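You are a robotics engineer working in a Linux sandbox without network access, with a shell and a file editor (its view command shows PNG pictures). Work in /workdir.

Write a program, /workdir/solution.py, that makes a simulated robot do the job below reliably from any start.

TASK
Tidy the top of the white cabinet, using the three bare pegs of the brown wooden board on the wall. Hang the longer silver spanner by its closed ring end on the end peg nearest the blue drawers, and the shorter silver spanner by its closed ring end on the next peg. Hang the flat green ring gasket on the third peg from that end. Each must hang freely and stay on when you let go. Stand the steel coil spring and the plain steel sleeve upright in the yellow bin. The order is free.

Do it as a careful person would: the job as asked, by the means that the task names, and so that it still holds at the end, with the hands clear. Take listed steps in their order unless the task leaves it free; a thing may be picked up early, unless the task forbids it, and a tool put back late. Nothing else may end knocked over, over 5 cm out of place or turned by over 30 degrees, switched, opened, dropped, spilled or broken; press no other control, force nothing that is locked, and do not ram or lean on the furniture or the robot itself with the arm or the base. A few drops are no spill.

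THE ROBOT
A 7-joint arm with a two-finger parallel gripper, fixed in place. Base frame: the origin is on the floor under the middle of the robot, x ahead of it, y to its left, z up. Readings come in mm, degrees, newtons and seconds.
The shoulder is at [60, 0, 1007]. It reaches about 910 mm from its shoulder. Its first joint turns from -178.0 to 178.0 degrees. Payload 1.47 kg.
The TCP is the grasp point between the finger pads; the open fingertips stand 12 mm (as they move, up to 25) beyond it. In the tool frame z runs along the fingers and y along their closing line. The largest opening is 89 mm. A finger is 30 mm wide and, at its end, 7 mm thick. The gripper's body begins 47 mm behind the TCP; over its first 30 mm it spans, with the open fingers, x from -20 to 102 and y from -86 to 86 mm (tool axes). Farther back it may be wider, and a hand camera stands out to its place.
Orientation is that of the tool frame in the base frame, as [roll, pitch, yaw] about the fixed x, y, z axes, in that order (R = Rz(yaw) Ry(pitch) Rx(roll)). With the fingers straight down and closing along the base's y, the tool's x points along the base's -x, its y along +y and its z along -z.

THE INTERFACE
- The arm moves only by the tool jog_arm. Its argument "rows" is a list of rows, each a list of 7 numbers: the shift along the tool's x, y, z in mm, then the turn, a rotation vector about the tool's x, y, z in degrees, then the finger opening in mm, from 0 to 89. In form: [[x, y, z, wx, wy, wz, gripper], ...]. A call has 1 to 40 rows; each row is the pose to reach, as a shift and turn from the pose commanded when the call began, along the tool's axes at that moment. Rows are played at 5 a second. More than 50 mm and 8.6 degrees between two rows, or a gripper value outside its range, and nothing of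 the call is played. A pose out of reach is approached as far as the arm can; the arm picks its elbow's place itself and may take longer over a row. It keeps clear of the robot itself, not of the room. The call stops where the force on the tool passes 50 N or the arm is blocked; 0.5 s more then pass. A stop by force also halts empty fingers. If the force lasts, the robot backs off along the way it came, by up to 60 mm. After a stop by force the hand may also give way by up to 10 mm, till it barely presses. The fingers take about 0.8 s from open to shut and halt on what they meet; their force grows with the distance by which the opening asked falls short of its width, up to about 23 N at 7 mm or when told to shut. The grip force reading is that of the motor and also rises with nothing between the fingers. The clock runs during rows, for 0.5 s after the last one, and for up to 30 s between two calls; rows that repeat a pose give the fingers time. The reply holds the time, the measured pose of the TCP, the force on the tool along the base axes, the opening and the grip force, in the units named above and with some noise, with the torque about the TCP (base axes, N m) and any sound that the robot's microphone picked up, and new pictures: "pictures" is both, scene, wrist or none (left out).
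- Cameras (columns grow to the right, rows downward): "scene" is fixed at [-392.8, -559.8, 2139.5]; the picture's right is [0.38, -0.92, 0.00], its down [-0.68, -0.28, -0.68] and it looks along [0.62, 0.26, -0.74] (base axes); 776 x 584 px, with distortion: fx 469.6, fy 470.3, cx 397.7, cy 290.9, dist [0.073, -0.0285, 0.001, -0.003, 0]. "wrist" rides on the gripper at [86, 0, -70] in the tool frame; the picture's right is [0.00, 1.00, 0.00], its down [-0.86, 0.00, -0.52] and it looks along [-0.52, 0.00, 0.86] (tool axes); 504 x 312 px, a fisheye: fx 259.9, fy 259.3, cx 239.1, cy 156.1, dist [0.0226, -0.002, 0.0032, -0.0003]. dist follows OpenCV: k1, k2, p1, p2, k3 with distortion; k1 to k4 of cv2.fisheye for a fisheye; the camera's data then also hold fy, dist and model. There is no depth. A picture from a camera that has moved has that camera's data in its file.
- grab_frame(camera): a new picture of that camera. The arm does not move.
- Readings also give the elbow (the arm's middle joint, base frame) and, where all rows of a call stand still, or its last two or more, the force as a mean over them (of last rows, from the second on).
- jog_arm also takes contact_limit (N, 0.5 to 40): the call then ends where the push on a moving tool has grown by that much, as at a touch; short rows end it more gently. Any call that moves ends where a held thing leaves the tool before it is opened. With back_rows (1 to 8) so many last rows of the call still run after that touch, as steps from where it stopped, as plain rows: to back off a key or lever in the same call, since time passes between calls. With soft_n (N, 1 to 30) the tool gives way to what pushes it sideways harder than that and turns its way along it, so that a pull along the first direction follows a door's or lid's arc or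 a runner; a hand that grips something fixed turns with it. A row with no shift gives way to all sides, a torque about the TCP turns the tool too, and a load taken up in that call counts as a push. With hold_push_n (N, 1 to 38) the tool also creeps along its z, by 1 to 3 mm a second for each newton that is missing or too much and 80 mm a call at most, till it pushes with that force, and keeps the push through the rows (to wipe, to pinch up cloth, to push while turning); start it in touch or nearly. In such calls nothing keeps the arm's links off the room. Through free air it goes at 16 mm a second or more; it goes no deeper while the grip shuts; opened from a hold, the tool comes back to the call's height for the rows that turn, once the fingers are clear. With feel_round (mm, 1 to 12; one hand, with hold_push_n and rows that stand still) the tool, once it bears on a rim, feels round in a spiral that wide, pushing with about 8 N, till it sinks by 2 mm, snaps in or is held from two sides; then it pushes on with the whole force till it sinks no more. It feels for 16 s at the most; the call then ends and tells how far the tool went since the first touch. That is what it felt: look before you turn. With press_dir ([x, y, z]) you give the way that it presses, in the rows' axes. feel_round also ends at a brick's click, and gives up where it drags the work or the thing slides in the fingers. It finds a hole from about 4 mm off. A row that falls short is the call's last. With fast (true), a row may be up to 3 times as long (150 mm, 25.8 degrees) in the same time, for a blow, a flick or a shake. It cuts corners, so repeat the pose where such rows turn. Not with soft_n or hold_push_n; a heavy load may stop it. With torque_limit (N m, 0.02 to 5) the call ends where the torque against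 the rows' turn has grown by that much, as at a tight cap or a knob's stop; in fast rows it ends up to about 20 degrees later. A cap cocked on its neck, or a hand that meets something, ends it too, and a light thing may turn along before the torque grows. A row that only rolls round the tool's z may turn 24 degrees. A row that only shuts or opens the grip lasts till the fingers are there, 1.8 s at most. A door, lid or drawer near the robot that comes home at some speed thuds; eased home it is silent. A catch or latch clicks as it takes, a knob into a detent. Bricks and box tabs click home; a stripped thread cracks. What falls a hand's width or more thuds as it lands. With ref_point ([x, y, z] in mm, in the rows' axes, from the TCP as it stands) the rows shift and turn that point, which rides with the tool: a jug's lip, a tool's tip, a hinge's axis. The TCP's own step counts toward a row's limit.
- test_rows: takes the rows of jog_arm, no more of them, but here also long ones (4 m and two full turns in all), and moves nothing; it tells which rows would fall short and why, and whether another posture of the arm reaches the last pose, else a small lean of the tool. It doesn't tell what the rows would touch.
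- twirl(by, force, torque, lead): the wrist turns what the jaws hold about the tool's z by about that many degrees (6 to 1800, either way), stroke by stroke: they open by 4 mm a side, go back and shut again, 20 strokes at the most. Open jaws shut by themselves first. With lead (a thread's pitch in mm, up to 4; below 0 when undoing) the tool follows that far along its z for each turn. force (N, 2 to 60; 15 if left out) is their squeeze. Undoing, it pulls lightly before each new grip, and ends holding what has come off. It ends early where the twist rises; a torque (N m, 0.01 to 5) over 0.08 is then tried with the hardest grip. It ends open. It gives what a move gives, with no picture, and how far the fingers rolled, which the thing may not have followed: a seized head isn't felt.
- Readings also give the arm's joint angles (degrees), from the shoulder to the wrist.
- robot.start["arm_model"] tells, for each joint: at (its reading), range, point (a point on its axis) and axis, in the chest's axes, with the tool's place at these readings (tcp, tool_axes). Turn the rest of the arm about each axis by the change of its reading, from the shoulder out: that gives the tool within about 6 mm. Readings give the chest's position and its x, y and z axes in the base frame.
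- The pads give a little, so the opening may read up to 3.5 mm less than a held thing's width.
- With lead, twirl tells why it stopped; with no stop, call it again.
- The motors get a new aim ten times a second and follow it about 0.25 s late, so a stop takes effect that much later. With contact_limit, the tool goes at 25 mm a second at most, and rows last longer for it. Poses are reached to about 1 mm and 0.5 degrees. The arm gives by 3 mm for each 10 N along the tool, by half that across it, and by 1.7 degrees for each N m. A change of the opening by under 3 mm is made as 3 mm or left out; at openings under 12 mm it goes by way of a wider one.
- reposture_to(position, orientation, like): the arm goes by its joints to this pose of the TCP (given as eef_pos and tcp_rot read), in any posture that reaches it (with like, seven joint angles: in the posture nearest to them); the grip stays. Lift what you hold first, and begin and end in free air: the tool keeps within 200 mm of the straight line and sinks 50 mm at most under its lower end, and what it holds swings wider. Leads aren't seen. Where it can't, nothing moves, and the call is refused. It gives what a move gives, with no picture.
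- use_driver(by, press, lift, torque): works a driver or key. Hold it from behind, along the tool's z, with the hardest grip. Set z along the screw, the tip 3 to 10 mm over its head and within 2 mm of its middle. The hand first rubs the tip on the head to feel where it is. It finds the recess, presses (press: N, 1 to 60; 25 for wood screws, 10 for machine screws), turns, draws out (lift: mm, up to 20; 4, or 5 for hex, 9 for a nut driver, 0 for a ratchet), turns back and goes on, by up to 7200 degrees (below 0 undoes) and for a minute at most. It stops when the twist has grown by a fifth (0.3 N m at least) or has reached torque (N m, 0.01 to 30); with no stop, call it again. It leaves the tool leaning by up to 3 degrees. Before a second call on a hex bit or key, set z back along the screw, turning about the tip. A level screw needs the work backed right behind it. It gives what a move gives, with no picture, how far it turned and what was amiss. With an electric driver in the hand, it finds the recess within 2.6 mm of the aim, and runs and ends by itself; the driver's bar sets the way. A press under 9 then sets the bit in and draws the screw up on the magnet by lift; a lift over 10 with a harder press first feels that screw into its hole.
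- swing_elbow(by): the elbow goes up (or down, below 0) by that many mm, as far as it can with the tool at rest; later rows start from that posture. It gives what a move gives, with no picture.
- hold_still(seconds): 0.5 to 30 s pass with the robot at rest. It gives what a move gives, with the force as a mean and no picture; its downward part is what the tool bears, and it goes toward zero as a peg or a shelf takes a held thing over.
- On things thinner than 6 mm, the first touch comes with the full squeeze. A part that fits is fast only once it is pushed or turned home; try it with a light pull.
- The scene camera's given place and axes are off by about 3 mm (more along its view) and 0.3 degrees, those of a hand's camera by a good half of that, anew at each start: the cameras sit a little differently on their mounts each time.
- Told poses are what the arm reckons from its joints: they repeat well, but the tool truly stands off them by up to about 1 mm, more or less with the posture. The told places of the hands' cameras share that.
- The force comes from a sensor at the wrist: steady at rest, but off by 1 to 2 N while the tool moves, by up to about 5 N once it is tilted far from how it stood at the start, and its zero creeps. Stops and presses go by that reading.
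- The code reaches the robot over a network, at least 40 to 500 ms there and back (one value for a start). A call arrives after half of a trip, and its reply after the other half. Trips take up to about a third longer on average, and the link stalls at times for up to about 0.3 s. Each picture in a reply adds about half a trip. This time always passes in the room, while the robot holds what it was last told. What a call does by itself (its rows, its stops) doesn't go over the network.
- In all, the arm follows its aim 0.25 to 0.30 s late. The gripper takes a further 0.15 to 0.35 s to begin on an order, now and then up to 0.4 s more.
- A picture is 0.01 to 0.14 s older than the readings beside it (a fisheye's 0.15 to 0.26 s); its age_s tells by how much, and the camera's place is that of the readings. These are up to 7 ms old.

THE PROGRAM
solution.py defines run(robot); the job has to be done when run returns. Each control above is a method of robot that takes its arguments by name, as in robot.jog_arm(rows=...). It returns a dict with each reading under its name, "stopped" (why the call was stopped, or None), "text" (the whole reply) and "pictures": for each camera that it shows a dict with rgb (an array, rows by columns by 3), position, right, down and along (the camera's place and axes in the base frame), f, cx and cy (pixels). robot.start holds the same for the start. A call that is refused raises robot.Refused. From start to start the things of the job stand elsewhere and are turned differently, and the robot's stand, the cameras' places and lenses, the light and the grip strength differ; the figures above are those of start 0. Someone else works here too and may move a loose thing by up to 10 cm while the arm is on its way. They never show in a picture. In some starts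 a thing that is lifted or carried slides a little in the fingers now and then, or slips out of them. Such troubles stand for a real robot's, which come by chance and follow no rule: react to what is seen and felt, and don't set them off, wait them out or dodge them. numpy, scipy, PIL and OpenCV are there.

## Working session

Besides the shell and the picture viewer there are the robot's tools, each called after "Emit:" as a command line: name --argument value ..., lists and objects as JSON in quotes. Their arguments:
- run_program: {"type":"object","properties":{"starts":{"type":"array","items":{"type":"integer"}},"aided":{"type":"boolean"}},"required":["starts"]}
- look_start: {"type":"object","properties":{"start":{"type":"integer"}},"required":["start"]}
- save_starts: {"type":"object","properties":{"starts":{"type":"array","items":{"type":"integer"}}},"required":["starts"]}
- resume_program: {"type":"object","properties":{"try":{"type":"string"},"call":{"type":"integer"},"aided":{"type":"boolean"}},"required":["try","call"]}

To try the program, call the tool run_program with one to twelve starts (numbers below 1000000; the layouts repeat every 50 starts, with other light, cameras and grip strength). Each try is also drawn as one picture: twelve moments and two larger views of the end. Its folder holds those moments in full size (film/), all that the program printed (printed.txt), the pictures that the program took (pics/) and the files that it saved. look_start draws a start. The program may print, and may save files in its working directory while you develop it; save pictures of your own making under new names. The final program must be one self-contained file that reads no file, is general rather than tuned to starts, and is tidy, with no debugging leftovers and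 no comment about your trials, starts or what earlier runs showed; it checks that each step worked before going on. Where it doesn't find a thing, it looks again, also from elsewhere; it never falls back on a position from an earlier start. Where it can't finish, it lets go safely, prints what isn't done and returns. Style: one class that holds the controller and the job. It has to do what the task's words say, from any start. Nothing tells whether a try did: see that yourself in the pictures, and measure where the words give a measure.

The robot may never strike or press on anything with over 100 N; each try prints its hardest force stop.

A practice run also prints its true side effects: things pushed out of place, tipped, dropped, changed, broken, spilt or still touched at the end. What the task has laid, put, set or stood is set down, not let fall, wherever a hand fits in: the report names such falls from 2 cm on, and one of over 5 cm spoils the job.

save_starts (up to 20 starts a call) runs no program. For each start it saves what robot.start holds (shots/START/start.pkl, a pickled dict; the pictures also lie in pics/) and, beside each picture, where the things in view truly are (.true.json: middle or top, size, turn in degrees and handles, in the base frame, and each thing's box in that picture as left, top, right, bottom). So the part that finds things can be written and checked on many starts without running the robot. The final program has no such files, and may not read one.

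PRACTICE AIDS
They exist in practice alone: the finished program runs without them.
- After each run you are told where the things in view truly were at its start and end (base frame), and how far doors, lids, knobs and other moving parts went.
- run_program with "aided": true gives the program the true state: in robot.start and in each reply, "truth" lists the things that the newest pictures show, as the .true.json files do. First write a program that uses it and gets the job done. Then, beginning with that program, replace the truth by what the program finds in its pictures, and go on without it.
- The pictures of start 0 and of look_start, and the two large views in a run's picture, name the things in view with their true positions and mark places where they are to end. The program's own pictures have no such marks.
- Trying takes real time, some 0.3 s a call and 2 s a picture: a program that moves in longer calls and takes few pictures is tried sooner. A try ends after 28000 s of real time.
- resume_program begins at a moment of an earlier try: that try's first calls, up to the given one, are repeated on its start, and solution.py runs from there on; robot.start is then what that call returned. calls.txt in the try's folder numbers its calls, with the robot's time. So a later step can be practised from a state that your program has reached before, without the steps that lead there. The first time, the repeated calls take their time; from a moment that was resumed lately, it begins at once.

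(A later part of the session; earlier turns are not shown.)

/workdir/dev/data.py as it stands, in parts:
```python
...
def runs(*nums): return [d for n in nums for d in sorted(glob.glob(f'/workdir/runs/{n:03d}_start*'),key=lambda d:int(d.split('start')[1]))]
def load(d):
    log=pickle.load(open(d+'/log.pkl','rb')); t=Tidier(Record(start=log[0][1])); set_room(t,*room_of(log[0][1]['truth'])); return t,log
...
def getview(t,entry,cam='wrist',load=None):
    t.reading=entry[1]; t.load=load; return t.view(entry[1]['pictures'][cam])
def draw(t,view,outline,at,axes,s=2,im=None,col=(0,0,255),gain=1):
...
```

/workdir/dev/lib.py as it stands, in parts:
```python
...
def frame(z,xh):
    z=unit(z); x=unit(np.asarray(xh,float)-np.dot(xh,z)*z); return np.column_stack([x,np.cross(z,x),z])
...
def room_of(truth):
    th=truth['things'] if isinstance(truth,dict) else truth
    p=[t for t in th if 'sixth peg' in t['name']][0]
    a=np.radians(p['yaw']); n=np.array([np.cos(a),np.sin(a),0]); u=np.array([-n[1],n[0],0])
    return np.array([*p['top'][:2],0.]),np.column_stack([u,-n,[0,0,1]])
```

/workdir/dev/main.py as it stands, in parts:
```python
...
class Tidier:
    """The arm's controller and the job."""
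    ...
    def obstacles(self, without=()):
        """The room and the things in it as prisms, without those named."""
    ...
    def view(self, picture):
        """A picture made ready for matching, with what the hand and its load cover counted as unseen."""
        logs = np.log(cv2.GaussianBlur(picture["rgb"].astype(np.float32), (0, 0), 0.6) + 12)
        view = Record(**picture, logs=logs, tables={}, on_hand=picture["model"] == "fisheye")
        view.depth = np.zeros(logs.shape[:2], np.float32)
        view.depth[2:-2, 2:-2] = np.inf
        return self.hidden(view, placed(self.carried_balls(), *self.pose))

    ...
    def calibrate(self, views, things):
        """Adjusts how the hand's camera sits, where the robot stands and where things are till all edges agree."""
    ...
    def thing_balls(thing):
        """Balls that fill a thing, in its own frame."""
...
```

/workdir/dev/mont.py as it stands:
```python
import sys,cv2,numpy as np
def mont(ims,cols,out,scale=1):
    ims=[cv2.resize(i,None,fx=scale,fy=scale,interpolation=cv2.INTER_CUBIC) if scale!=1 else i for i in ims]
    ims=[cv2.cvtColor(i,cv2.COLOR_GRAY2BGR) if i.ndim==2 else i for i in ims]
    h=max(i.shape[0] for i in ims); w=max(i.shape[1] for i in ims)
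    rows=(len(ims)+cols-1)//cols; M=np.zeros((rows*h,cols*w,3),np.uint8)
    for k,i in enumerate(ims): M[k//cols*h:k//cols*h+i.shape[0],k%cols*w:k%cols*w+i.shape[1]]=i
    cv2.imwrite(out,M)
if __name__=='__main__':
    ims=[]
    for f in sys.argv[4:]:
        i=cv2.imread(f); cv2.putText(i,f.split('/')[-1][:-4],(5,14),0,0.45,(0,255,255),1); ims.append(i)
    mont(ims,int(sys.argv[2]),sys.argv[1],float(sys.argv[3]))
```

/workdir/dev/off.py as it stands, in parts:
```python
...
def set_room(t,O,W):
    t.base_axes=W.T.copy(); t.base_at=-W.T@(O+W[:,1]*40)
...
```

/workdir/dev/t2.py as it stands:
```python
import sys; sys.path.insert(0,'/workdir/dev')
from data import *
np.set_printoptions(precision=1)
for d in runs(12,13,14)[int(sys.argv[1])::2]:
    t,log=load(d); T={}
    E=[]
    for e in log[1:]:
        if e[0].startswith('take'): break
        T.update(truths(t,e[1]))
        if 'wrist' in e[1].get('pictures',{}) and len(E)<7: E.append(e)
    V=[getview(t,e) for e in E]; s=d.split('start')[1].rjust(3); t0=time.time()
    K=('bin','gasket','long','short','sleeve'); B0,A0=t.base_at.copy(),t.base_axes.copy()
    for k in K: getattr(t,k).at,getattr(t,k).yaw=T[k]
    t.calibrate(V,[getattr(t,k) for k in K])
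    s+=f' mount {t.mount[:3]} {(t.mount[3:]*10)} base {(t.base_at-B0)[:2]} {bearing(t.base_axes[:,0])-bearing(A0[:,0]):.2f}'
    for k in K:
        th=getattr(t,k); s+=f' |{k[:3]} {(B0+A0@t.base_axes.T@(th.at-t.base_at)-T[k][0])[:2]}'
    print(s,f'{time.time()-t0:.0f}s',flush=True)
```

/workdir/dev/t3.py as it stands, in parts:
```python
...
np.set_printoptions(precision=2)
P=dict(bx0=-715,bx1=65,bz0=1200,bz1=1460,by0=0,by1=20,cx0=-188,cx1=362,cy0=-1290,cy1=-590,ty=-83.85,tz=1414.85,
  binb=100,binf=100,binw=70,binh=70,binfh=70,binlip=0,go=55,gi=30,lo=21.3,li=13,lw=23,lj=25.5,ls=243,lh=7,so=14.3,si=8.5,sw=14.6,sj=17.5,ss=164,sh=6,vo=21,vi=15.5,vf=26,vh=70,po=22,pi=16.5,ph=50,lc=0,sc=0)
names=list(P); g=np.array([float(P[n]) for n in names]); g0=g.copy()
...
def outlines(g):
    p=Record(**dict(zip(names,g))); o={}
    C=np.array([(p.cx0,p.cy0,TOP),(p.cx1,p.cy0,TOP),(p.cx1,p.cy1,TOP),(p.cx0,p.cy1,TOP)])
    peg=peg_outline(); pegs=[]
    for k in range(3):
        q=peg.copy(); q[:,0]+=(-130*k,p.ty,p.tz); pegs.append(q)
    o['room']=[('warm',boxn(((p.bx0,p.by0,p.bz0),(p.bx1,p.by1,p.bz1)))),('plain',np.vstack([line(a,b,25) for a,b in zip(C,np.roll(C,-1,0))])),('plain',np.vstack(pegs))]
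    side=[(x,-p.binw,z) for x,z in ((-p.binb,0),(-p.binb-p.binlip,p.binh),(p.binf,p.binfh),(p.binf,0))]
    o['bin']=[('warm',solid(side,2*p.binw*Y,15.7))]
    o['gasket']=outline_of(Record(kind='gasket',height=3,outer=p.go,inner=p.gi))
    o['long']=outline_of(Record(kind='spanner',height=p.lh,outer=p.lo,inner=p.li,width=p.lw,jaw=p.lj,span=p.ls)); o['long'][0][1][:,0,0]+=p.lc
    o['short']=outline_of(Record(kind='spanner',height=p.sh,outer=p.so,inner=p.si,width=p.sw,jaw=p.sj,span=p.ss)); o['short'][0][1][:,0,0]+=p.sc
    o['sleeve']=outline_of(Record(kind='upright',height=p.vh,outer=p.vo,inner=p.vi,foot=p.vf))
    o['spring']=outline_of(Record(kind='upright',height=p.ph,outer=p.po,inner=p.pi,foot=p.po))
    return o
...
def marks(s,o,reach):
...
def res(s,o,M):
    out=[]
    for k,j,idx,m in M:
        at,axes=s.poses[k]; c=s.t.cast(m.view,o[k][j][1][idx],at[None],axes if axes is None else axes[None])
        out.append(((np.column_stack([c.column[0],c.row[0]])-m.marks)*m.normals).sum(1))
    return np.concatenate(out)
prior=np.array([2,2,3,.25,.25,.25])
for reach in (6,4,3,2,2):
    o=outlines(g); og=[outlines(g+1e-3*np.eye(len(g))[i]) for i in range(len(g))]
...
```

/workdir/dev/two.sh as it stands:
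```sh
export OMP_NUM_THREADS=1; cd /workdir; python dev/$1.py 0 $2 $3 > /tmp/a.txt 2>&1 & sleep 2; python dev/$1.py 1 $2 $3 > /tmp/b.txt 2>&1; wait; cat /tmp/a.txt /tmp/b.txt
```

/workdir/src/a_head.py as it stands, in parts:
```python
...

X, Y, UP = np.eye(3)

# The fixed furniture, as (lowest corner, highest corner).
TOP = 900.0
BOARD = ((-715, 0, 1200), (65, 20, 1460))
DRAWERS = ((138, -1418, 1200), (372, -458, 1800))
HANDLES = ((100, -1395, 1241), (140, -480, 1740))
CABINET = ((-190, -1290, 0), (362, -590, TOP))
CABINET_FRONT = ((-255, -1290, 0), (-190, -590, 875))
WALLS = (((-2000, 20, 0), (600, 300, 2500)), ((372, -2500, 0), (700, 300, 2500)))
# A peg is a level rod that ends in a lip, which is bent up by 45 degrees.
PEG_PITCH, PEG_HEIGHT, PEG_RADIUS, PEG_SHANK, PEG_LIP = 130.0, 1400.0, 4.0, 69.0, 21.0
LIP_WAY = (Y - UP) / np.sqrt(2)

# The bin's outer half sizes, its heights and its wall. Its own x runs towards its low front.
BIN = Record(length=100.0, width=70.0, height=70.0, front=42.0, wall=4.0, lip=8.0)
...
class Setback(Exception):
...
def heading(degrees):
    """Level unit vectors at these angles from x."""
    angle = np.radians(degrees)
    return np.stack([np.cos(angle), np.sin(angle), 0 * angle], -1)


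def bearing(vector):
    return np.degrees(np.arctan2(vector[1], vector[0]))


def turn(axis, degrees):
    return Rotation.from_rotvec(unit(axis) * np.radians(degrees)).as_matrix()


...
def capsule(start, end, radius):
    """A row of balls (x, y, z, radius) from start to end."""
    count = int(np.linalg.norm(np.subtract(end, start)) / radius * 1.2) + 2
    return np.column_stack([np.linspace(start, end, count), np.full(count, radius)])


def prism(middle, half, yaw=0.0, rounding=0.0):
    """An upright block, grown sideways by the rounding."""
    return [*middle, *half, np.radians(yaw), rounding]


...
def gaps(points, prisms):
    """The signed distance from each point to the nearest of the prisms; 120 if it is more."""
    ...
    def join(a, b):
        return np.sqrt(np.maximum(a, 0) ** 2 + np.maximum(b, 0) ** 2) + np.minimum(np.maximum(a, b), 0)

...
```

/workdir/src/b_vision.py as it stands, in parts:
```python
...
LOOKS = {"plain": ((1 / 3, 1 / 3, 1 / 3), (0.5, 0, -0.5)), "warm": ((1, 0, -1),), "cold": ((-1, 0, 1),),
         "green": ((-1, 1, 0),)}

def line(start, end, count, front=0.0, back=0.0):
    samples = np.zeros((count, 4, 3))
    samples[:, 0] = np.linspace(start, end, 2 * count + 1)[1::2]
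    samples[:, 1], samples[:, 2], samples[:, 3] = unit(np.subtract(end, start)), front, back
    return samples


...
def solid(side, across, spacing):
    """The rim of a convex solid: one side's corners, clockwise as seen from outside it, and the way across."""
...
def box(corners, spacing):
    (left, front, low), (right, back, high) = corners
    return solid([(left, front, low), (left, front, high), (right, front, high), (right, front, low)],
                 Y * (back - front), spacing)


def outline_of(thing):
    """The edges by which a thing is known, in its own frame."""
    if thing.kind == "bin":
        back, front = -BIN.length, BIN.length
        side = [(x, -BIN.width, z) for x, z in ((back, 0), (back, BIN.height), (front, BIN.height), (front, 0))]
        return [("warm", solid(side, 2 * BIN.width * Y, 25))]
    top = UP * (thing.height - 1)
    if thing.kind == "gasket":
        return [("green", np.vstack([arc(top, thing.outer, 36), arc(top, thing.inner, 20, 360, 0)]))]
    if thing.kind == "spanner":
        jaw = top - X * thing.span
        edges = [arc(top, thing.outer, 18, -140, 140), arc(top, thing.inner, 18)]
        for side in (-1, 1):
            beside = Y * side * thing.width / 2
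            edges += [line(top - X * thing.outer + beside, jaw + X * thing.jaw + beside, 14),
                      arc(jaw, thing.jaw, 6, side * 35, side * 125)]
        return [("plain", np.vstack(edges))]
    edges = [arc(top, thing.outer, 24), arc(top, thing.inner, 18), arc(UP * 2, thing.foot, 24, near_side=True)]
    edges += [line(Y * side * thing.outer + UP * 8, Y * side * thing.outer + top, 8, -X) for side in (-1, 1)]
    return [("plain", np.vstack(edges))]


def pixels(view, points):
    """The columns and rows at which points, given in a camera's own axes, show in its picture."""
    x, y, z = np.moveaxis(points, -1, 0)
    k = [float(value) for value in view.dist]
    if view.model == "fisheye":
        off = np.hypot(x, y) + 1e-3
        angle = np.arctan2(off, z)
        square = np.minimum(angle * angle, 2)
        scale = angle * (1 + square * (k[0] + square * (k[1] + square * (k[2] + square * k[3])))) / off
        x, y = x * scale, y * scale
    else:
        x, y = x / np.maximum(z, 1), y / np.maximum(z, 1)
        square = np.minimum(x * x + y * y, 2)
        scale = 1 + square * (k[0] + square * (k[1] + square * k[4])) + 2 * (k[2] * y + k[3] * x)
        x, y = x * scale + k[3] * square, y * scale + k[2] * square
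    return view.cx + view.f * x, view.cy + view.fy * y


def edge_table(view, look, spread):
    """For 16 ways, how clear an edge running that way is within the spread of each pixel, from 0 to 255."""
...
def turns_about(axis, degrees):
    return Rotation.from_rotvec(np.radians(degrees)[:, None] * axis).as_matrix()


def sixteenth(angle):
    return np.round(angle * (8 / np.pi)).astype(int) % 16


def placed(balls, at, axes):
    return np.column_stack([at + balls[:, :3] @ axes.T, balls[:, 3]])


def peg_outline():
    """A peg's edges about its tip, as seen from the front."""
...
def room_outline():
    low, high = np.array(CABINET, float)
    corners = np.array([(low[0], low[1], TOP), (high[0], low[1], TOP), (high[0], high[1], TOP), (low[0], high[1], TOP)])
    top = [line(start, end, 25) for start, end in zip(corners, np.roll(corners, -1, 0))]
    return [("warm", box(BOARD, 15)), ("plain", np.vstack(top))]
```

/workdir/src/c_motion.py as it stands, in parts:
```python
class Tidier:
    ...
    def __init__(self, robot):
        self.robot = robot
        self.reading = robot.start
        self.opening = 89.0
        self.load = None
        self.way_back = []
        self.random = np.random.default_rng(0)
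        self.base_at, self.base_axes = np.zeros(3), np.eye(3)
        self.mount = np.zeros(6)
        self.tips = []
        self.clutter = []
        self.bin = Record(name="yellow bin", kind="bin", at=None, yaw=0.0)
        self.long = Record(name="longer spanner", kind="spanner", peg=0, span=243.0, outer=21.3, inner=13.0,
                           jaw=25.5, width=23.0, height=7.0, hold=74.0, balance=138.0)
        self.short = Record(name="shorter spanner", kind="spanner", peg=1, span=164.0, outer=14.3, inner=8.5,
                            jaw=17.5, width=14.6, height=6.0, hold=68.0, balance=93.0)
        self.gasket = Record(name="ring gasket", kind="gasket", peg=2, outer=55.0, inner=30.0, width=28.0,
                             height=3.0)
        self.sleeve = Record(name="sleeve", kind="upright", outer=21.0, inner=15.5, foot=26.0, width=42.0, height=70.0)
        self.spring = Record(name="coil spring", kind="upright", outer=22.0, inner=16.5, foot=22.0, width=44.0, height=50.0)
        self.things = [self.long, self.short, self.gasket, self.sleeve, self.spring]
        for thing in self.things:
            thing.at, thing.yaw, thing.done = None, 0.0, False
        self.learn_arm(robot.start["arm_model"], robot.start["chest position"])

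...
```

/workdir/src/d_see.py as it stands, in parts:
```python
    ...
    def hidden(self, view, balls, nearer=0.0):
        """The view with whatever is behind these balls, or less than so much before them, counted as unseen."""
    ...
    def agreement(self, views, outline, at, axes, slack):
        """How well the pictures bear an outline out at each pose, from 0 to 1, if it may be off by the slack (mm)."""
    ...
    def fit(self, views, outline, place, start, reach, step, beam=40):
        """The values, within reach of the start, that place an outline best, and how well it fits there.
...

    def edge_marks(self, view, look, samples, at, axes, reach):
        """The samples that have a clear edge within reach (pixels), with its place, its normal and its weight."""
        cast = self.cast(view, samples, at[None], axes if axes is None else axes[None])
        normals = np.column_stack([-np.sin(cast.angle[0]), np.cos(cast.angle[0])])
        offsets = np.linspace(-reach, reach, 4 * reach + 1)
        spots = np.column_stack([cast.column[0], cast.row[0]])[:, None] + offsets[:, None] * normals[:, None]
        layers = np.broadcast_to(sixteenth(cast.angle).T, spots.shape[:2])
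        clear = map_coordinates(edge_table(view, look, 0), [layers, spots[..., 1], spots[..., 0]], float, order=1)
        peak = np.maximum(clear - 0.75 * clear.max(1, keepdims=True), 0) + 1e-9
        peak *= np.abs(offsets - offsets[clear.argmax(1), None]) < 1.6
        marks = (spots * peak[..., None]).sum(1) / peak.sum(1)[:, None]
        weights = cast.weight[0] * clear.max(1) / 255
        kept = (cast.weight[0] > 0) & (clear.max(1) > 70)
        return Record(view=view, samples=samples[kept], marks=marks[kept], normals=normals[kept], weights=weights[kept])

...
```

```bash
cd /workdir && python - <<'EOF'
p='/workdir/src/b_vision.py'; s=open(p).read()
s=s.replace("return view.cx + view.f * x, view.cy + view.fy * y","return view.cx - 0.5 + view.f * x, view.cy - 0.5 + view.fy * y")
s=s.replace('''"green": ((-1, 1, 0),)}''','''"green": ((-1, 1, 0),), "light": ((1 / 3, 1 / 3, 1 / 3),)}''')
open(p,'w').write(s)
p='/workdir/dev/t3.py'; s=open(p).read()
s=s.replace("('plain',np.vstack([line(a,b,25)","('light',np.vstack([line(a,b,25)").replace("cy0=-1290,cy1=-590,ty=-83.85,tz=1414.85","cy0=-1285,cy1=-585,ty=-85,tz=1415.5").replace("(6,4,3,2,2)","(4,3,3,2,2)").replace("binlip=0","binlip=8")
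s+='''
o=outlines(g); import collections; R=collections.defaultdict(list)
for s in S:
    M=marks(s,o,3)
    for x in M:
        r=res(s,o,[x]); k,j,idx,m=x
        if k=='room' and j==1:
            for e in range(4): R['cab',e]+=list(r[idx//25==e])
        else: R[k,j]+=list(r)
for k,v in R.items(): print(k,len(v),np.percentile(v,[10,25,50,75,90]))
'''
open(p,'w').write(s)
EOF
python dev/t3.py | grep -v '^[0-9]* \['
```

```text
4 median abs 1.3740678487244282
3 median abs 0.738866789422856
3 median abs 0.5881568497236682
2 median abs 0.516853298125733
2 median abs 0.4999999999999819
{'bx0': -716.3, 'bx1': 65.8, 'bz0': 1199.0, 'bz1': 1459.1, 'by0': 1.0, 'by1': 12.7, 'cx0': -185.5, 'cx1': 363.0, 'cy0': -1283.6, 'cy1': -584.9, 'ty': -85.3, 'tz': 1415.9, 'binb': 97.7, 'binf': 99.6, 'binw': 68.2, 'binh': 66.9, 'binfh': 67.1, 'binlip': 10.0, 'go': 53.9, 'gi': 30.6, 'lo': 21.6, 'li': 12.7, 'lw': 22.8, 'lj': 26.6, 'ls': 241.5, 'lh': 6.1, 'so': 14.5, 'si': 9.4, 'sw': 15.7, 'sj': 18.2, 'ss': 164.3, 'sh': 4.4, 'vo': 20.6, 'vi': 16.7, 'vf': 24.5, 'vh': 70.2, 'po': 20.6, 'pi': 19.4, 'ph': 49.6, 'lc': -0.6, 'sc': -0.0}
[ 0.4   0.51  0.39  0.02 -0.01  0.  ] [1.35 1.28 1.95 0.13 0.12 0.12]
('room', 0) 3469 [-0.64 -0.29  0.05  0.42  0.78]
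('cab', 0) 1158 [-0.67 -0.34 -0.03  0.24  0.47]
('cab', 1) 1561 [-0.44 -0.15  0.1   0.36  0.51]
('cab', 2) 843 [-0.59 -0.28  0.09  0.52  0.9 ]
('cab', 3) 580 [-2.48 -0.37  0.14  0.6   1.08]
('room', 2) 2918 [-2.17 -0.86 -0.09  0.87  2.53]
('bin', 0) 4116 [-1.37 -0.52  0.08  0.66  1.33]
('gasket', 0) 1949 [-0.49 -0.21  0.01  0.25  0.45]
('long', 0) 3673 [-1.27 -0.4   0.03  0.48  1.24]
('short', 0) 3382 [-2.59 -0.55 -0.04  0.44  1.  ]
('sleeve', 0) 5678 [-1.66 -0.64  0.15  1.23  2.19]
('spring', 0) 5568 [-1.55 -0.75 -0.04  0.69  1.93]
```

```bash
cd /workdir && python - <<'EOF'
p='/workdir/src/a_head.py'; s=open(p).read()
s=s.replace("BOARD = ((-715, 0, 1200), (65, 20, 1460))","BOARD = ((-716, 1, 1199), (66, 14, 1459))").replace("CABINET = ((-190, -1290, 0), (362, -590, TOP))","CABINET = ((-186, -1284, 0), (363, -585, TOP))").replace("CABINET_FRONT = ((-255, -1290, 0), (-190, -590, 875))","CABINET_FRONT = ((-255, -1284, 0), (-186, -585, 875))")
s=s.replace("130.0, 1400.0, 4.0, 69.0, 21.0","130.0, 1400.0, 4.0, 69.5, 22.0")
s=s.replace("LIP_WAY = (Y - UP) / np.sqrt(2)\n","LIP_WAY = (Y - UP) / np.sqrt(2)\nPEG_TIPS = np.array([(-peg * PEG_PITCH, -PEG_SHANK, PEG_HEIGHT) for peg in range(3)]) - PEG_LIP * LIP_WAY\n")
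open(p,'w').write(s)
p='/workdir/src/c_motion.py'; s=open(p).read()
s=s.replace("outer=21.0, inner=15.5, foot=26.0","outer=21.0, inner=16.5, foot=25.0").replace("outer=22.0, inner=16.5, foot=22.0","outer=21.5, inner=16.5, foot=21.5")
s=s.replace("span=243.0, outer=21.3, inner=13.0","span=242.0, outer=21.3, inner=13.0").replace("jaw=25.5, width=23.0","jaw=26.5, width=23.0").replace("jaw=17.5, width=14.6, height=6.0","jaw=18.0, width=15.0, height=5.5")
open(p,'w').write(s)
p='/workdir/src/b_vision.py'; s=open(p).read()
s=s.replace('''    return [("warm", box(BOARD, 15)), ("plain", np.vstack(top))]''','''    pegs = [peg_outline() + np.outer((1, 0, 0, 0), tip) for tip in PEG_TIPS]
    return [("warm", box(BOARD, 15)), ("light", np.vstack(top)), ("plain", np.vstack(pegs))]''')
s=s.replace('''        back, front = -BIN.length, BIN.length
        side = [(x, -BIN.width, z) for x, z in ((back, 0), (back, BIN.height), (front, BIN.height), (front, 0))]
        return [("warm", solid(side, 2 * BIN.width * Y, 25))]''','''        length, width, height = BIN.length - 1, BIN.width - 2, BIN.height - 3
        side = [(-length, -width, 0), (-length - BIN.lip, -width, height), (length, -width, height), (length, -width, 0)]
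        rim = solid(side, 2 * width * Y, 25)
        front = np.array([(length, -width, BIN.front), (length, width, BIN.front)])
        return [("warm", rim[(rim[:, 0, 0] < length) | (rim[:, 0, 2] < height)]), ("plain", line(*front, 12))]''')
open(p,'w').write(s)
p='/workdir/dev/t2.py'; s=open(p).read()
s=s.replace("    t.calibrate(V,[getattr(t,k) for k in K])\n","""    t.calibrate(V,[getattr(t,k) for k in K if sys.argv[2]=='all'])
    for k in K:
        th=getattr(t,k); o=outline_of(th); 
        place=lambda v:(np.column_stack([v[:,:2],np.full(len(v),TOP)]),None if th.kind=='upright' else turns_about(UP,v[:,2]))
        v,sc=t.fit(V[2:],o,place,(*th.at[:2],th.yaw),(8,8,2),(4,4,2),20); th.at=np.array([*v[:2],TOP]); th.yaw=v[2]
        if k=='bin': s+=f' bin {sc:.2f}/{t.fit(V[2:],o,place,(*th.at[:2],th.yaw+180),(12,12,2),(4,4,2),20)[1]:.2f}'
    M=pickle.load(open('/workdir/dev/mounts.pkl','rb'))[d.split('start')[1]]; t.mount=t.mount-M
""")
open(p,'w').write(s)
EOF
bash dev/two.sh t2 none; echo;  bash dev/two.sh t2 all
```

```text
  3 bin 0.58/0.43 mount [-0.9 -0.3  0.3] [-1.2  1.   1. ] base [ 1.7 -2.2] 0.15 |bin [1.5 0.7] |gas [-1.5  0.9] |lon [-1.9 -0.1] |sho [-1.9  1. ] |sle [-1.1  0.2] 1s
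  4 bin 0.54/0.42 mount [-0.1 -0.4  0.1] [ 0.5 -0.3  0.3] base [-1.  -0.2] -0.06 |bin [3.4 0.4] |gas [-0.2  0.5] |lon [1.3 0.5] |sho [1.7 0.9] |sle [ 1.1 -0.2] 1s
 19 bin 0.57/0.47 mount [ 0.3 -0.2  0.1] [ 1.  -0.8 -1. ] base [-1.4  0.8] -0.13 |bin [2.2 1.9] |gas [ 0.5 -0.6] |lon [ 0.1 -0. ] |sho [ 0.3 -1.2] |sle [2.1 2.1] 1s
 52 bin 0.52/0.47 mount [ 0.3 -0.2 -0.1] [ 0.4 -1.   0.1] base [-0.2 -0.7] -0.02 |bin [ 0.8 -0.1] |gas [1.  0.8] |lon [1.7 1.1] |sho [0.7 1.1] |sle [ 0.3 -0.1] 1s
 56 bin 0.56/0.46 mount [ 0.2 -0.5 -0.2] [-0.1 -1.  -0.5] base [-1.   0.8] -0.12 |bin [0.1 4.3] |gas [0.3 0.3] |lon [0.4 1.5] |sho [ 1.1 -0.1] |sle [-0.6  1. ] 1s
 59 bin 0.58/0.46 mount [ 0.6  0.8 -0.3] [ 1.1 -0.8 -0.2] base [-0.1  0.6] -0.08 |bin [ 1.  -0.3] |gas [-0.7 -0.7] |lon [-0.8 -0. ] |sho [-0.6  0.7] |sle [-1.5 -1. ] 1s
 61 bin 0.59/0.50 mount [ 0.1 -0.4 -0.1] [ 0.3 -1.4  0.1] base [-0.6 -0.4] -0.06 |bin [1.6 1.7] |gas [0.3 0.9] |lon [0.  0.4] |sho [0.6 1. ] |sle [1.6 0.7] 1s
 63 bin 0.54/0.45 mount [ 1.1  0.4 -0.2] [ 0.9 -0.1  0.6] base [-0.9  0.7] 0.01 |bin [-0.7  2.2] |gas [-0.4 -0.8] |lon [ 0.4 -0.2] |sho [ 1.1 -1. ] |sle [ 1.4 -0.8] 1s
 65 bin 0.56/0.51 mount [-1.4  0.  -0.1] [-0.1  0.5 -1.7] base [1.5 1.6] -0.24 |bin [0.7 0.8] |gas [-1.7  0.7] |lon [-0.1 -0.6] |sho [-0.1  2.4] |sle [-1.8  1.1] 1s
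  0 bin 0.58/0.44 mount [0.8 0.8 0.2] [ 2.1 -0.  -0.4] base [-0.8  1.1] -0.07 |bin [ 0.7 -1.9] |gas [ 1.2 -0.9] |lon [ 0.7 -1.3] |sho [ 0.5 -1.2] |sle [ 0.8 -1.4] 1s
  8 bin 0.54/0.45 mount [ 0.4 -0.5  0.1] [-0.4 -0.7  0.1] base [-0.1 -0.1] -0.03 |bin [ 0.2 -0.5] |gas [-0.1  0.5] |lon [-0.5 -1.5] |sho [ 0.3 -0.9] |sle [ 0.8 -0.5] 1s
 51 bin 0.55/0.42 mount [ 1.7 -0.4 -0.2] [-0.4 -0.9  0.7] base [-0.4  0.2] 0.01 |bin [-0.7  1.1] |gas [-0.1 -0.8] |lon [ 1.2 -1.7] |sho [ 0.2 -1.6] |sle [ 0.7 -0.4] 1s
 55 bin 0.56/0.46 mount [ 1.  -0.1 -0.6] [ 0.6 -0.3  0.3] base [-1.3 -0.2] 0.03 |bin [ 0.  -1.4] |gas [ 0.2 -1.1] |lon [ 2.6 -0.8] |sho [ 3.  -0.8] |sle [ 0.8 -0.2] 1s
 57 bin 0.52/0.41 mount [-0.2 -0.5  0.3] [ 0.7 -1.1 -0.3] base [-1.3 -0.8] -0.05 |bin [ 2.2 -0.5] |gas [0.7 0.9] |lon [ 1.  -1.8] |sho [0.1 0.5] |sle [0.8 1.1] 1s
 60 bin 0.58/0.44 mount [-0.  -0.2 -0.6] [-1.  -0.2  0.3] base [ 0.6 -1. ] 0.03 |bin [-1.4 -0.2] |gas [-1.6  0.7] |lon [ 0.1 -0.8] |sho [-0.7  0.4] |sle [-1.   0.3] 1s
 62 bin 0.54/0.43 mount [ 1.7  0.4 -0.7] [-0.5 -0.2  1.5] base [ 0.1 -0.6] 0.15 |bin [-1.7  2.7] |gas [-1.6 -1.1] |lon [ 0.7 -1.3] |sho [-1.1 -1.5] |sle [-1.7 -1.8] 1s
 64 bin 0.67/0.49 mount [ 0.6 -0.8 -0.1] [-0.8 -1.1 -0. ] base [-0.2 -1.3] -0.01 |bin [-0.7  0.4] |gas [0.  0.8] |lon [ 0.5 -0.4] |sho [-0.   0.1] |sle [0.5 1.2] 1s

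  3 bin 0.59/0.43 mount [-0.2  0.1 -0.7] [-0.9  0.5  0.5] base [ 1.  -1.3] 0.11 |bin [ 0.5 -0.3] |gas [-1.7  0.4] |lon [-2.6 -0.3] |sho [-2.2  0.5] |sle [-1.2  0.6] 2s
  4 bin 0.54/0.42 mount [ 0.1 -0.6 -0. ] [ 0.  -0.6  0.2] base [-1.  -0.2] -0.06 |bin [3.1 0.6] |gas [0.  0.2] |lon [1.2 0.4] |sho [1.4 0.8] |sle [ 1.  -0.1] 3s
 19 bin 0.57/0.47 mount [ 0.6  0.2 -0.1] [ 1.5 -0.7 -0.8] base [-1.3  0.9] -0.10 |bin [2.1 1.5] |gas [ 0.5 -0.7] |lon [ 0.5 -0.4] |sho [ 0.  -1.6] |sle [0.6 1.3] 3s
 52 bin 0.52/0.47 mount [-0.2  0.2 -0.2] [ 1.4 -0.2  0.7] base [ 1.4 -1.5] 0.11 |bin [ 1.  -0.1] |gas [1.4 0.8] |lon [2.4 0.9] |sho [0.5 1. ] |sle [0.2 0.5] 3s
 56 bin 0.57/0.46 mount [ 0.1 -0.4 -0.2] [ 0.  -0.8 -0.6] base [-1.   0.8] -0.13 |bin [0.4 4.3] |gas [0.1 0.2] |lon [0.3 1.6] |sho [1. 0.] |sle [0.7 1.2] 3s
 59 bin 0.58/0.46 mount [ 0.5  0.7 -0.2] [ 0.8 -0.4  0. ] base [0.1 0.5] -0.05 |bin [ 1.  -0.6] |gas [-0.7 -0.7] |lon [-0.4 -0.5] |sho [-1.1  0.5] |sle [-1.4 -1. ] 3s
 61 bin 0.59/0.50 mount [-0.2 -0.3  0. ] [ 0.5 -1.   0.2] base [-0.6 -0.5] -0.06 |bin [2.1 1.9] |gas [0.7 0.8] |lon [0.3 0.7] |sho [0.8 1.1] |sle [0.5 0.4] 3s
 63 bin 0.56/0.45 mount [ 1.1  0.5 -0.5] [0.7 0.1 0.5] base [-0.8  0.8] 0.02 |bin [-1.  2.] |gas [-0.5 -1.3] |lon [ 0.7 -0.3] |sho [ 1.1 -1.4] |sle [-0.6 -1.2] 3s
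 65 bin 0.55/0.52 mount [-1.2  0.2 -0. ] [ 0.6 -1.  -2.5] base [1.2 1.9] -0.34 |bin [3.5 2.3] |gas [-1.   1.7] |lon [-0.4  0.6] |sho [0.6 2.6] |sle [-1.4  2.1] 3s
  0 bin 0.58/0.44 mount [1.  0.7 0.2] [ 1.7 -0.1 -0.1] base [-0.7  1. ] -0.04 |bin [ 0.3 -2. ] |gas [ 0.7 -0.6] |lon [ 0.7 -1.4] |sho [-0.2 -1.3] |sle [ 0.8 -1.5] 4s
  8 bin 0.54/0.45 mount [ 0.2 -0.3 -0.1] [-0.2 -0.4  0.1] base [ 0. -0.] -0.03 |bin [ 0.2 -0.5] |gas [0.3 0.8] |lon [-0.3 -0.8] |sho [ 0.1 -0.9] |sle [ 0.7 -0.5] 3s
 51 bin 0.55/0.42 mount [ 1.1 -0.4  0.1] [-0.2 -0.7  0.3] base [-0.4  0.3] -0.03 |bin [-0.5  1.7] |gas [ 0.5 -0.4] |lon [-0.1 -1.2] |sho [ 0.3 -1.2] |sle [1.  0.1] 3s
 55 bin 0.57/0.47 mount [ 1.  -0.3 -0.2] [ 0.6 -1.1 -0. ] base [-1.5 -0.1] -0.01 |bin [ 0.7 -0.3] |gas [ 0.1 -0.4] |lon [ 2.8 -0.9] |sho [ 2.4 -0.3] |sle [0.9 0.2] 3s
 57 bin 0.53/0.41 mount [-0.5 -0.3  0.1] [ 0.9 -0.7 -0.4] base [-1.2 -0.6] -0.07 |bin [1.7 0. ] |gas [0.8 1.1] |lon [ 0.9 -1.6] |sho [0.2 0.5] |sle [1.  1.4] 3s
 60 bin 0.58/0.44 mount [-0.1  0.  -0.7] [-0.6 -0.2 -0. ] base [ 0.5 -0.8] 0.01 |bin [-1.5  0.3] |gas [-1.4  0.8] |lon [ 0.1 -0.3] |sho [-0.6  0.6] |sle [-1.3 -0.1] 3s
 62 bin 0.53/0.44 mount [ 1.4  0.5 -0.5] [-0.2 -0.3  1. ] base [ 0.  -0.5] 0.11 |bin [-1.7  2.7] |gas [-1.2 -1. ] |lon [ 0.4 -1.1] |sho [-0.5 -1.5] |sle [-1.5 -1.2] 3s
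 64 bin 0.67/0.49 mount [ 0.6 -0.7 -0.1] [-0.7 -1.3 -0.2] base [-0.3 -1.2] -0.03 |bin [-0.7  0.6] |gas [0.2 0.2] |lon [ 0.7 -0.3] |sho [-0.   0.8] |sle [0.9 2.2] 3s
```

```bash
cd /workdir && python - <<'EOF'
p='/workdir/src/d_see.py'; s=open(p).read()
s=s[:s.index("    def edge_marks")]+'''    def edge_marks(self, view, look, samples, reach):
        """The samples of the room that have a clear edge within reach (pixels), with its place and normal."""
        cast = self.cast(view, samples, *AS_IT_IS)
        normals = np.column_stack([-np.sin(cast.angle[0]), np.cos(cast.angle[0])])
        offsets = np.linspace(-reach, reach, 4 * reach + 1)
        spots = np.column_stack([cast.column[0], cast.row[0]])[:, None] + offsets[:, None] * normals[:, None]
        layers = np.broadcast_to(sixteenth(cast.angle).T, spots.shape[:2])
        clear = map_coordinates(edge_table(view, look, 0), [layers, spots[..., 1], spots[..., 0]], float, order=1)
        peak = np.maximum(clear - 0.75 * clear.max(1, keepdims=True), 0) + 1e-9
        peak *= np.abs(offsets - offsets[clear.argmax(1), None]) < 1.6
        marks = (spots * peak[..., None]).sum(1) / peak.sum(1)[:, None]
        weights = np.sqrt(cast.weight[0] * clear.max(1) / 255)
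        kept = (weights > 0) & (clear.max(1) > 70)
        return Record(view=view, samples=samples[kept], marks=marks[kept], normals=normals[kept], weights=weights[kept])

    # ---------------------------------------------------------------- finding the room

    def look(self, camera="wrist"):
        return self.view(self.robot.grab_frame(camera=camera)["pictures"][camera])

    @property
    def stand(self):
        """Where the robot stands in the room: x, y and yaw."""
        return np.array([*self.base_at[:2], bearing(self.base_axes[:, 0])])

    @stand.setter
    def stand(self, values):
        self.base_at, self.base_axes = np.array([values[0], values[1], 0.0]), turn(UP, values[2])

    def fit_stand(self, views, outline, start, reach, step):
        """Takes the stand from which the room's outline fits best, and tells how well."""
        def place(values):
            axes = self.base_axes @ turns_about(UP, -values[:, 2])
            return self.base_at - (axes[..., :2] @ values[:, :2, None])[..., 0], axes

        self.stand, score = self.fit(views, outline, place, start, reach, (step, step, step / 15), 200)
        return score

    def calibrate(self, views):
        """Adjusts the robot's stand, and how the hand's camera sits, till the room's edges agree in all views."""
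        def misses(values):
            self.mount, self.stand = values[:6], values[6:]
            found = [self.mount / (2, 2, 3, 0.25, 0.25, 0.25)]
            for edges in marked:
                cast = self.cast(edges.view, edges.samples, *AS_IT_IS)
                off = ((np.column_stack([cast.column[0], cast.row[0]]) - edges.marks) * edges.normals).sum(1)
                found.append(edges.weights * off / (1 + (off / 0.7) ** 2) ** 0.35)
            return np.concatenate(found)

        for reach in (6, 4, 3, 2):
            marked = [self.edge_marks(view, *part, reach) for view, part in product(views, room_outline())]
            values = least_squares(misses, [*self.mount, *self.stand], max_nfev=6).x
            self.mount, self.stand = values[:6], values[6:]

    # ---------------------------------------------------------------- finding things

    def in_bin(self, points):
        """Whether points are over the bin's floor."""
        if self.bin.at is None:
            return np.zeros(points.shape[:-1], bool)
        return (np.abs((points - self.bin.at) @ turn(UP, self.bin.yaw))[..., :2] < (BIN.length, BIN.width)).all(-1)

    def locate(self, thing, views, near=None, reach=0.0):
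        """A thing's best place in the views: anywhere on the top, or within reach (mm) of a (place, yaw)."""
        middle, turning = getattr(thing, "span", 0) / 2, thing.kind in ("spanner", "bin")

        def place(values):
            yaws = values[:, -1] * turning
            at = np.column_stack([values[:, :2], np.full(len(values), TOP)]) + middle * heading(yaws)
            at[:, 2] += BIN.wall * self.in_bin(at) * (thing.kind == "upright")
            return at, None if thing.kind == "upright" else turns_about(UP, yaws)

        if near:
            start = [*(near[0] - middle * heading(near[1]))[:2], near[1]]
            reach, step, beam = (reach, reach, reach / 2), max(reach / 5, 3), 40
        else:
            low, high = np.array(CABINET)[:, :2]
            start, reach, step, beam = [*(low + high) / 2, 0], (*(high - low) / 2, 180), 20 if turning else 8, 300
        count = 2 + turning
        values, score = self.fit(views, outline_of(thing), place, start[:count], reach[:count],
                                 (step, step, step / 2)[:count], beam)
        return Record(at=place(values[None])[0][0], yaw=values[-1] * turning, score=score)

    def unhidden(self, views, thing):
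        """The views without what the other things cover or lie close behind."""
        others = [placed(self.thing_balls(other), other.at, turn(UP, other.yaw)) for other in self.things
                  if other is not thing and other.at is not None and other.at[2] < TOP + 100]
        if others:
            views = [self.hidden(view, np.vstack(others), 30) for view in views]
        if thing is not self.bin and self.bin.at is not None:
            views = [self.hidden(view, placed(bin_balls(), self.bin.at, turn(UP, self.bin.yaw)), 3) for view in views]
        return views

    def coloured_things(self, views):
        """Prisms over the coloured things that the views show on the top."""
        low, high = np.array(CABINET)[:, :2]
        cells = np.stack(np.meshgrid(*[np.arange(a, b, 5) for a, b in zip(low, high)]), -1)
        samples = np.zeros((cells.size // 2, 4, 3))
        samples[:, 0, :2], samples[:, 0, 2], samples[:, 1] = cells.reshape(-1, 2), TOP + 15, X
        coloured, seen = np.zeros(len(samples)), np.zeros(len(samples))
        for view in views:
            cast = self.cast(view, samples, *AS_IT_IS)
            visible, tints = cast.weight[0] > 0, np.diff(view.logs).reshape(-1, 2)[cast.cell[0]]
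            if visible.any():
                coloured += visible * (np.linalg.norm(tints - np.median(tints[visible], 0), axis=1) > 0.2)
                seen += visible
        points = samples[:, 0] - UP * 15
        marked = (coloured > 0.7 * seen) & (gaps(points, self.obstacles(["top"]) ) > 12) & ~self.in_bin(points)
        count, labels = cv2.connectedComponents(np.uint8(marked).reshape(cells.shape[:2]))
        patches = [cv2.minAreaRect(np.float32(cells[labels == label])) for label in range(1, count)
                   if (labels == label).sum() >= 6]
        return [prism((*middle, TOP + 18), (*np.divide(size, 2), 18), yaw, 20) for middle, size, yaw in patches]
'''
open(p,'w').write(s)
p='/workdir/src/b_vision.py'; s=open(p).read()
s+='''

@cache
def bin_balls():
    """Balls that fill the bin's walls, in its own frame."""
    corners = [np.array((x * (BIN.length - 2), y * (BIN.width - 2), 0)) for x, y in ((1, 1), (-1, 1), (-1, -1), (1, -1))]
    heights = (BIN.height, BIN.height, BIN.height, BIN.front)
    return np.vstack([capsule(start + UP * z, end + UP * z, 5) for start, end, height
                      in zip(corners, np.roll(corners, -1, 0), heights) for z in np.linspace(4, height - 3, 9)])
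'''
open(p,'w').write(s)
p='/workdir/src/a_head.py'; s=open(p).read()
s=s.replace("X, Y, UP = np.eye(3)\n","X, Y, UP = np.eye(3)\nAS_IT_IS = np.zeros((1, 3)), np.eye(3)[None]\n")
open(p,'w').write(s)
EOF
cat > dev/t4.py <<'EOF'
import sys; sys.path.insert(0,'/workdir/dev')
from data import *
np.set_printoptions(precision=1)
S=[(str(i),load_shot(i)) for i in range(30)]
def scene_outline(): return [('warm',box(BOARD,50)),('cold',box(DRAWERS,70)),('light',room_outline()[1][1][::3])]
def go(name,st,O,W,log=None):
    t=Tidier(Record(start=st)); set_room(t,O,W); true=t.stand; t.stand=(0,0,0); t0=time.time()
    V=[t.view(st['pictures']['scene'])]
    sc=t.fit_stand(V,scene_outline(),(-450,-600,0),(400,400,180),50); s=f'{name} {sc:.2f} {t.stand-true}'
    if log:
        E=[e for e in log[1:] if 'wrist' in e[1].get('pictures',{})][:7]; V=[getview(t,e) for e in E]
        sc=t.fit_stand(V[:2],room_outline(),t.stand,(30,30,2),10); s+=f' board {sc:.2f} {t.stand-true}'
        t.calibrate(V); s+=f' cal {t.stand-true} {t.agreement(V,room_outline(),*AS_IT_IS,0)[0]:.2f}'
    return s+f' {time.time()-t0:.0f}s'
out=[go(n,x[0],x[2],x[3]) for n,x in S[int(sys.argv[1])::2]]
for k in range(0,len(out),3): print(' | '.join(out[k:k+3]))
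for d in runs(12,13,14)[int(sys.argv[1])::2]:
    t,log=load(d); print(go(d.split('start')[1],log[0][1],*room_of(log[0][1]['truth']),log),flush=True)
EOF
bash dev/two.sh t4
```

```text
0 0.19 [-3.9  2.9 -0. ] 2s | 2 0.19 [23.2 -2.7 -0.1] 2s | 4 0.18 [-1.2 14.7  0.7] 2s
6 0.17 [6.4 8.8 0.1] 2s | 8 0.20 [17.  -4.5  0.5] 2s | 10 0.19 [-6.4  5.5  0.4] 2s
12 0.22 [-1.2 -1.   0.1] 2s | 14 0.17 [-11.3  16.6  -0.5] 2s | 16 0.14 [32.4 36.   2.7] 2s
18 0.22 [-2.   5.3  0.1] 2s | 20 0.18 [-4.5 -5.5  0.3] 2s | 22 0.16 [ 10.1 -10.2  -0.1] 2s
24 0.15 [-27.1 -18.9  -0.1] 2s | 26 0.13 [-16.2 -55.5  -0.5] 2s | 28 0.20 [-14.8  -2.1   0.2] 2s
3 0.17 [-26.8  -1.5  -0.2] board 0.32 [-4.6 -4.  -0.2] cal [ 1.2 -1.7  0.1] 0.48 3s
4 0.18 [-1.2 14.7  0.7] board 0.37 [-4.8  3.1 -0.3] cal [-1.  -0.2 -0.1] 0.48 3s
19 0.17 [-14.6 -37.7   0.2] board 0.31 [2.7 2.2 0.1] cal [-1.4  0.8 -0.1] 0.44 3s
52 0.20 [-12.7  16.6  -0.3] board 0.35 [ 2.9 -8.6  0.3] cal [-1.1 -0.1 -0.1] 0.47 4s
56 0.19 [ 11.5 -10.3   0.5] board 0.44 [-0.4  1.5 -0.3] cal [-1.   0.7 -0.1] 0.48 4s
59 0.20 [-1.2  8.   0.1] board 0.33 [ 3.3  1.3 -0. ] cal [-0.1  0.6 -0.1] 0.47 4s
61 0.16 [6.4 1.  0.2] board 0.44 [-2.2  3.3 -0.3] cal [-0.6 -0.4 -0.1] 0.45 4s
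63 0.18 [-119.7    2.8   -0.4] board 0.31 [-133.2    0.9   -0.1] cal [-130.8    0.4    0.1] 0.30 4s
65 0.17 [ 6.8  7.3 -0.4] board 0.43 [ 4.6 -1.6 -0.1] cal [ 1.5  1.6 -0.2] 0.48 4s
1 0.16 [15.   8.  -0.2] 3s | 3 0.17 [-26.8  -1.5  -0.2] 2s | 5 0.15 [ 2.1 -9.2  0.2] 2s
7 0.18 [-5.3 23.  -0.7] 2s | 9 0.20 [ 5.5 -9.4  0.4] 2s | 11 0.19 [2.3 7.6 0.1] 2s
13 0.17 [-14.8  11.7  -0.7] 2s | 15 0.15 [ 6.2 -1.5 -0.3] 2s | 17 0.19 [ 4.1 -3.9 -0.2] 2s
19 0.17 [-14.6 -37.7   0.2] 2s | 21 0.16 [ 8.4 20.3 -0.2] 2s | 23 0.18 [-14.7 -11.1  -0.2] 2s
25 0.17 [-8.  35.4 -0.4] 2s | 27 0.15 [ -2.2 -23.3   0.3] 2s | 29 0.18 [ 3.1 -5.8 -0.1] 2s
0 0.19 [-3.9  2.9 -0. ] board 0.27 [-0.3 -5.2  0.1] cal [-0.8  1.1 -0.1] 0.48 4s
8 0.20 [17.  -4.5  0.5] board 0.41 [-0.5  1.8  0. ] cal [-0.1 -0.1 -0. ] 0.45 4s
51 0.17 [-12.3   0.6   0. ] board 0.42 [ 0.4 -2.6 -0. ] cal [-0.4  0.2  0. ] 0.43 4s
55 0.17 [-12.7   7.2  -0.5] board 0.41 [-5.   2.9 -0.2] cal [-1.3 -0.2  0. ] 0.43 4s
57 0.19 [ 1.7  2.5 -0.5] board 0.40 [-0.4 -0.1  0. ] cal [-1.3 -0.8 -0.1] 0.43 4s
60 0.16 [ 2.1 21.1 -0.3] board 0.39 [1.4 0.3 0. ] cal [ 0.6 -1.   0. ] 0.46 4s
62 0.19 [-6.4  7.4  0.3] board 0.42 [ 0.1 -0.7 -0.1] cal [ 0.1 -0.6  0.2] 0.46 4s
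64 0.18 [1.3 4.8 0.3] board 0.45 [ 0.7 -2.7  0.1] cal [-0.2 -1.3 -0. ] 0.47 3s
```

```bash
cd /workdir && python - <<'EOF'
import sys; sys.path.insert(0,'/workdir/dev')
from data import *
ims=[]
t,log=load(runs(14)[9]); S=[(log[0][1],*room_of(log[0][1]['truth']))]+[(x[0],x[2],x[3]) for x in map(load_shot,(16,26,19,24,25))]
for st,O,W in S:
    t=Tidier(Record(start=st)); set_room(t,O,W); v=t.view(st['pictures']['scene'])
    im=draw(t,v,[('warm',box(BOARD,30)),('cold',box(DRAWERS,40)),room_outline()[1]],np.zeros(3),np.eye(3),s=1,gain=150/np.percentile(v.rgb,70))
    ims.append(cv2.resize(im,(660,497),interpolation=cv2.INTER_AREA))
mont(ims,3,'/tmp/m.png')
EOF
```

```text
(no output)
```

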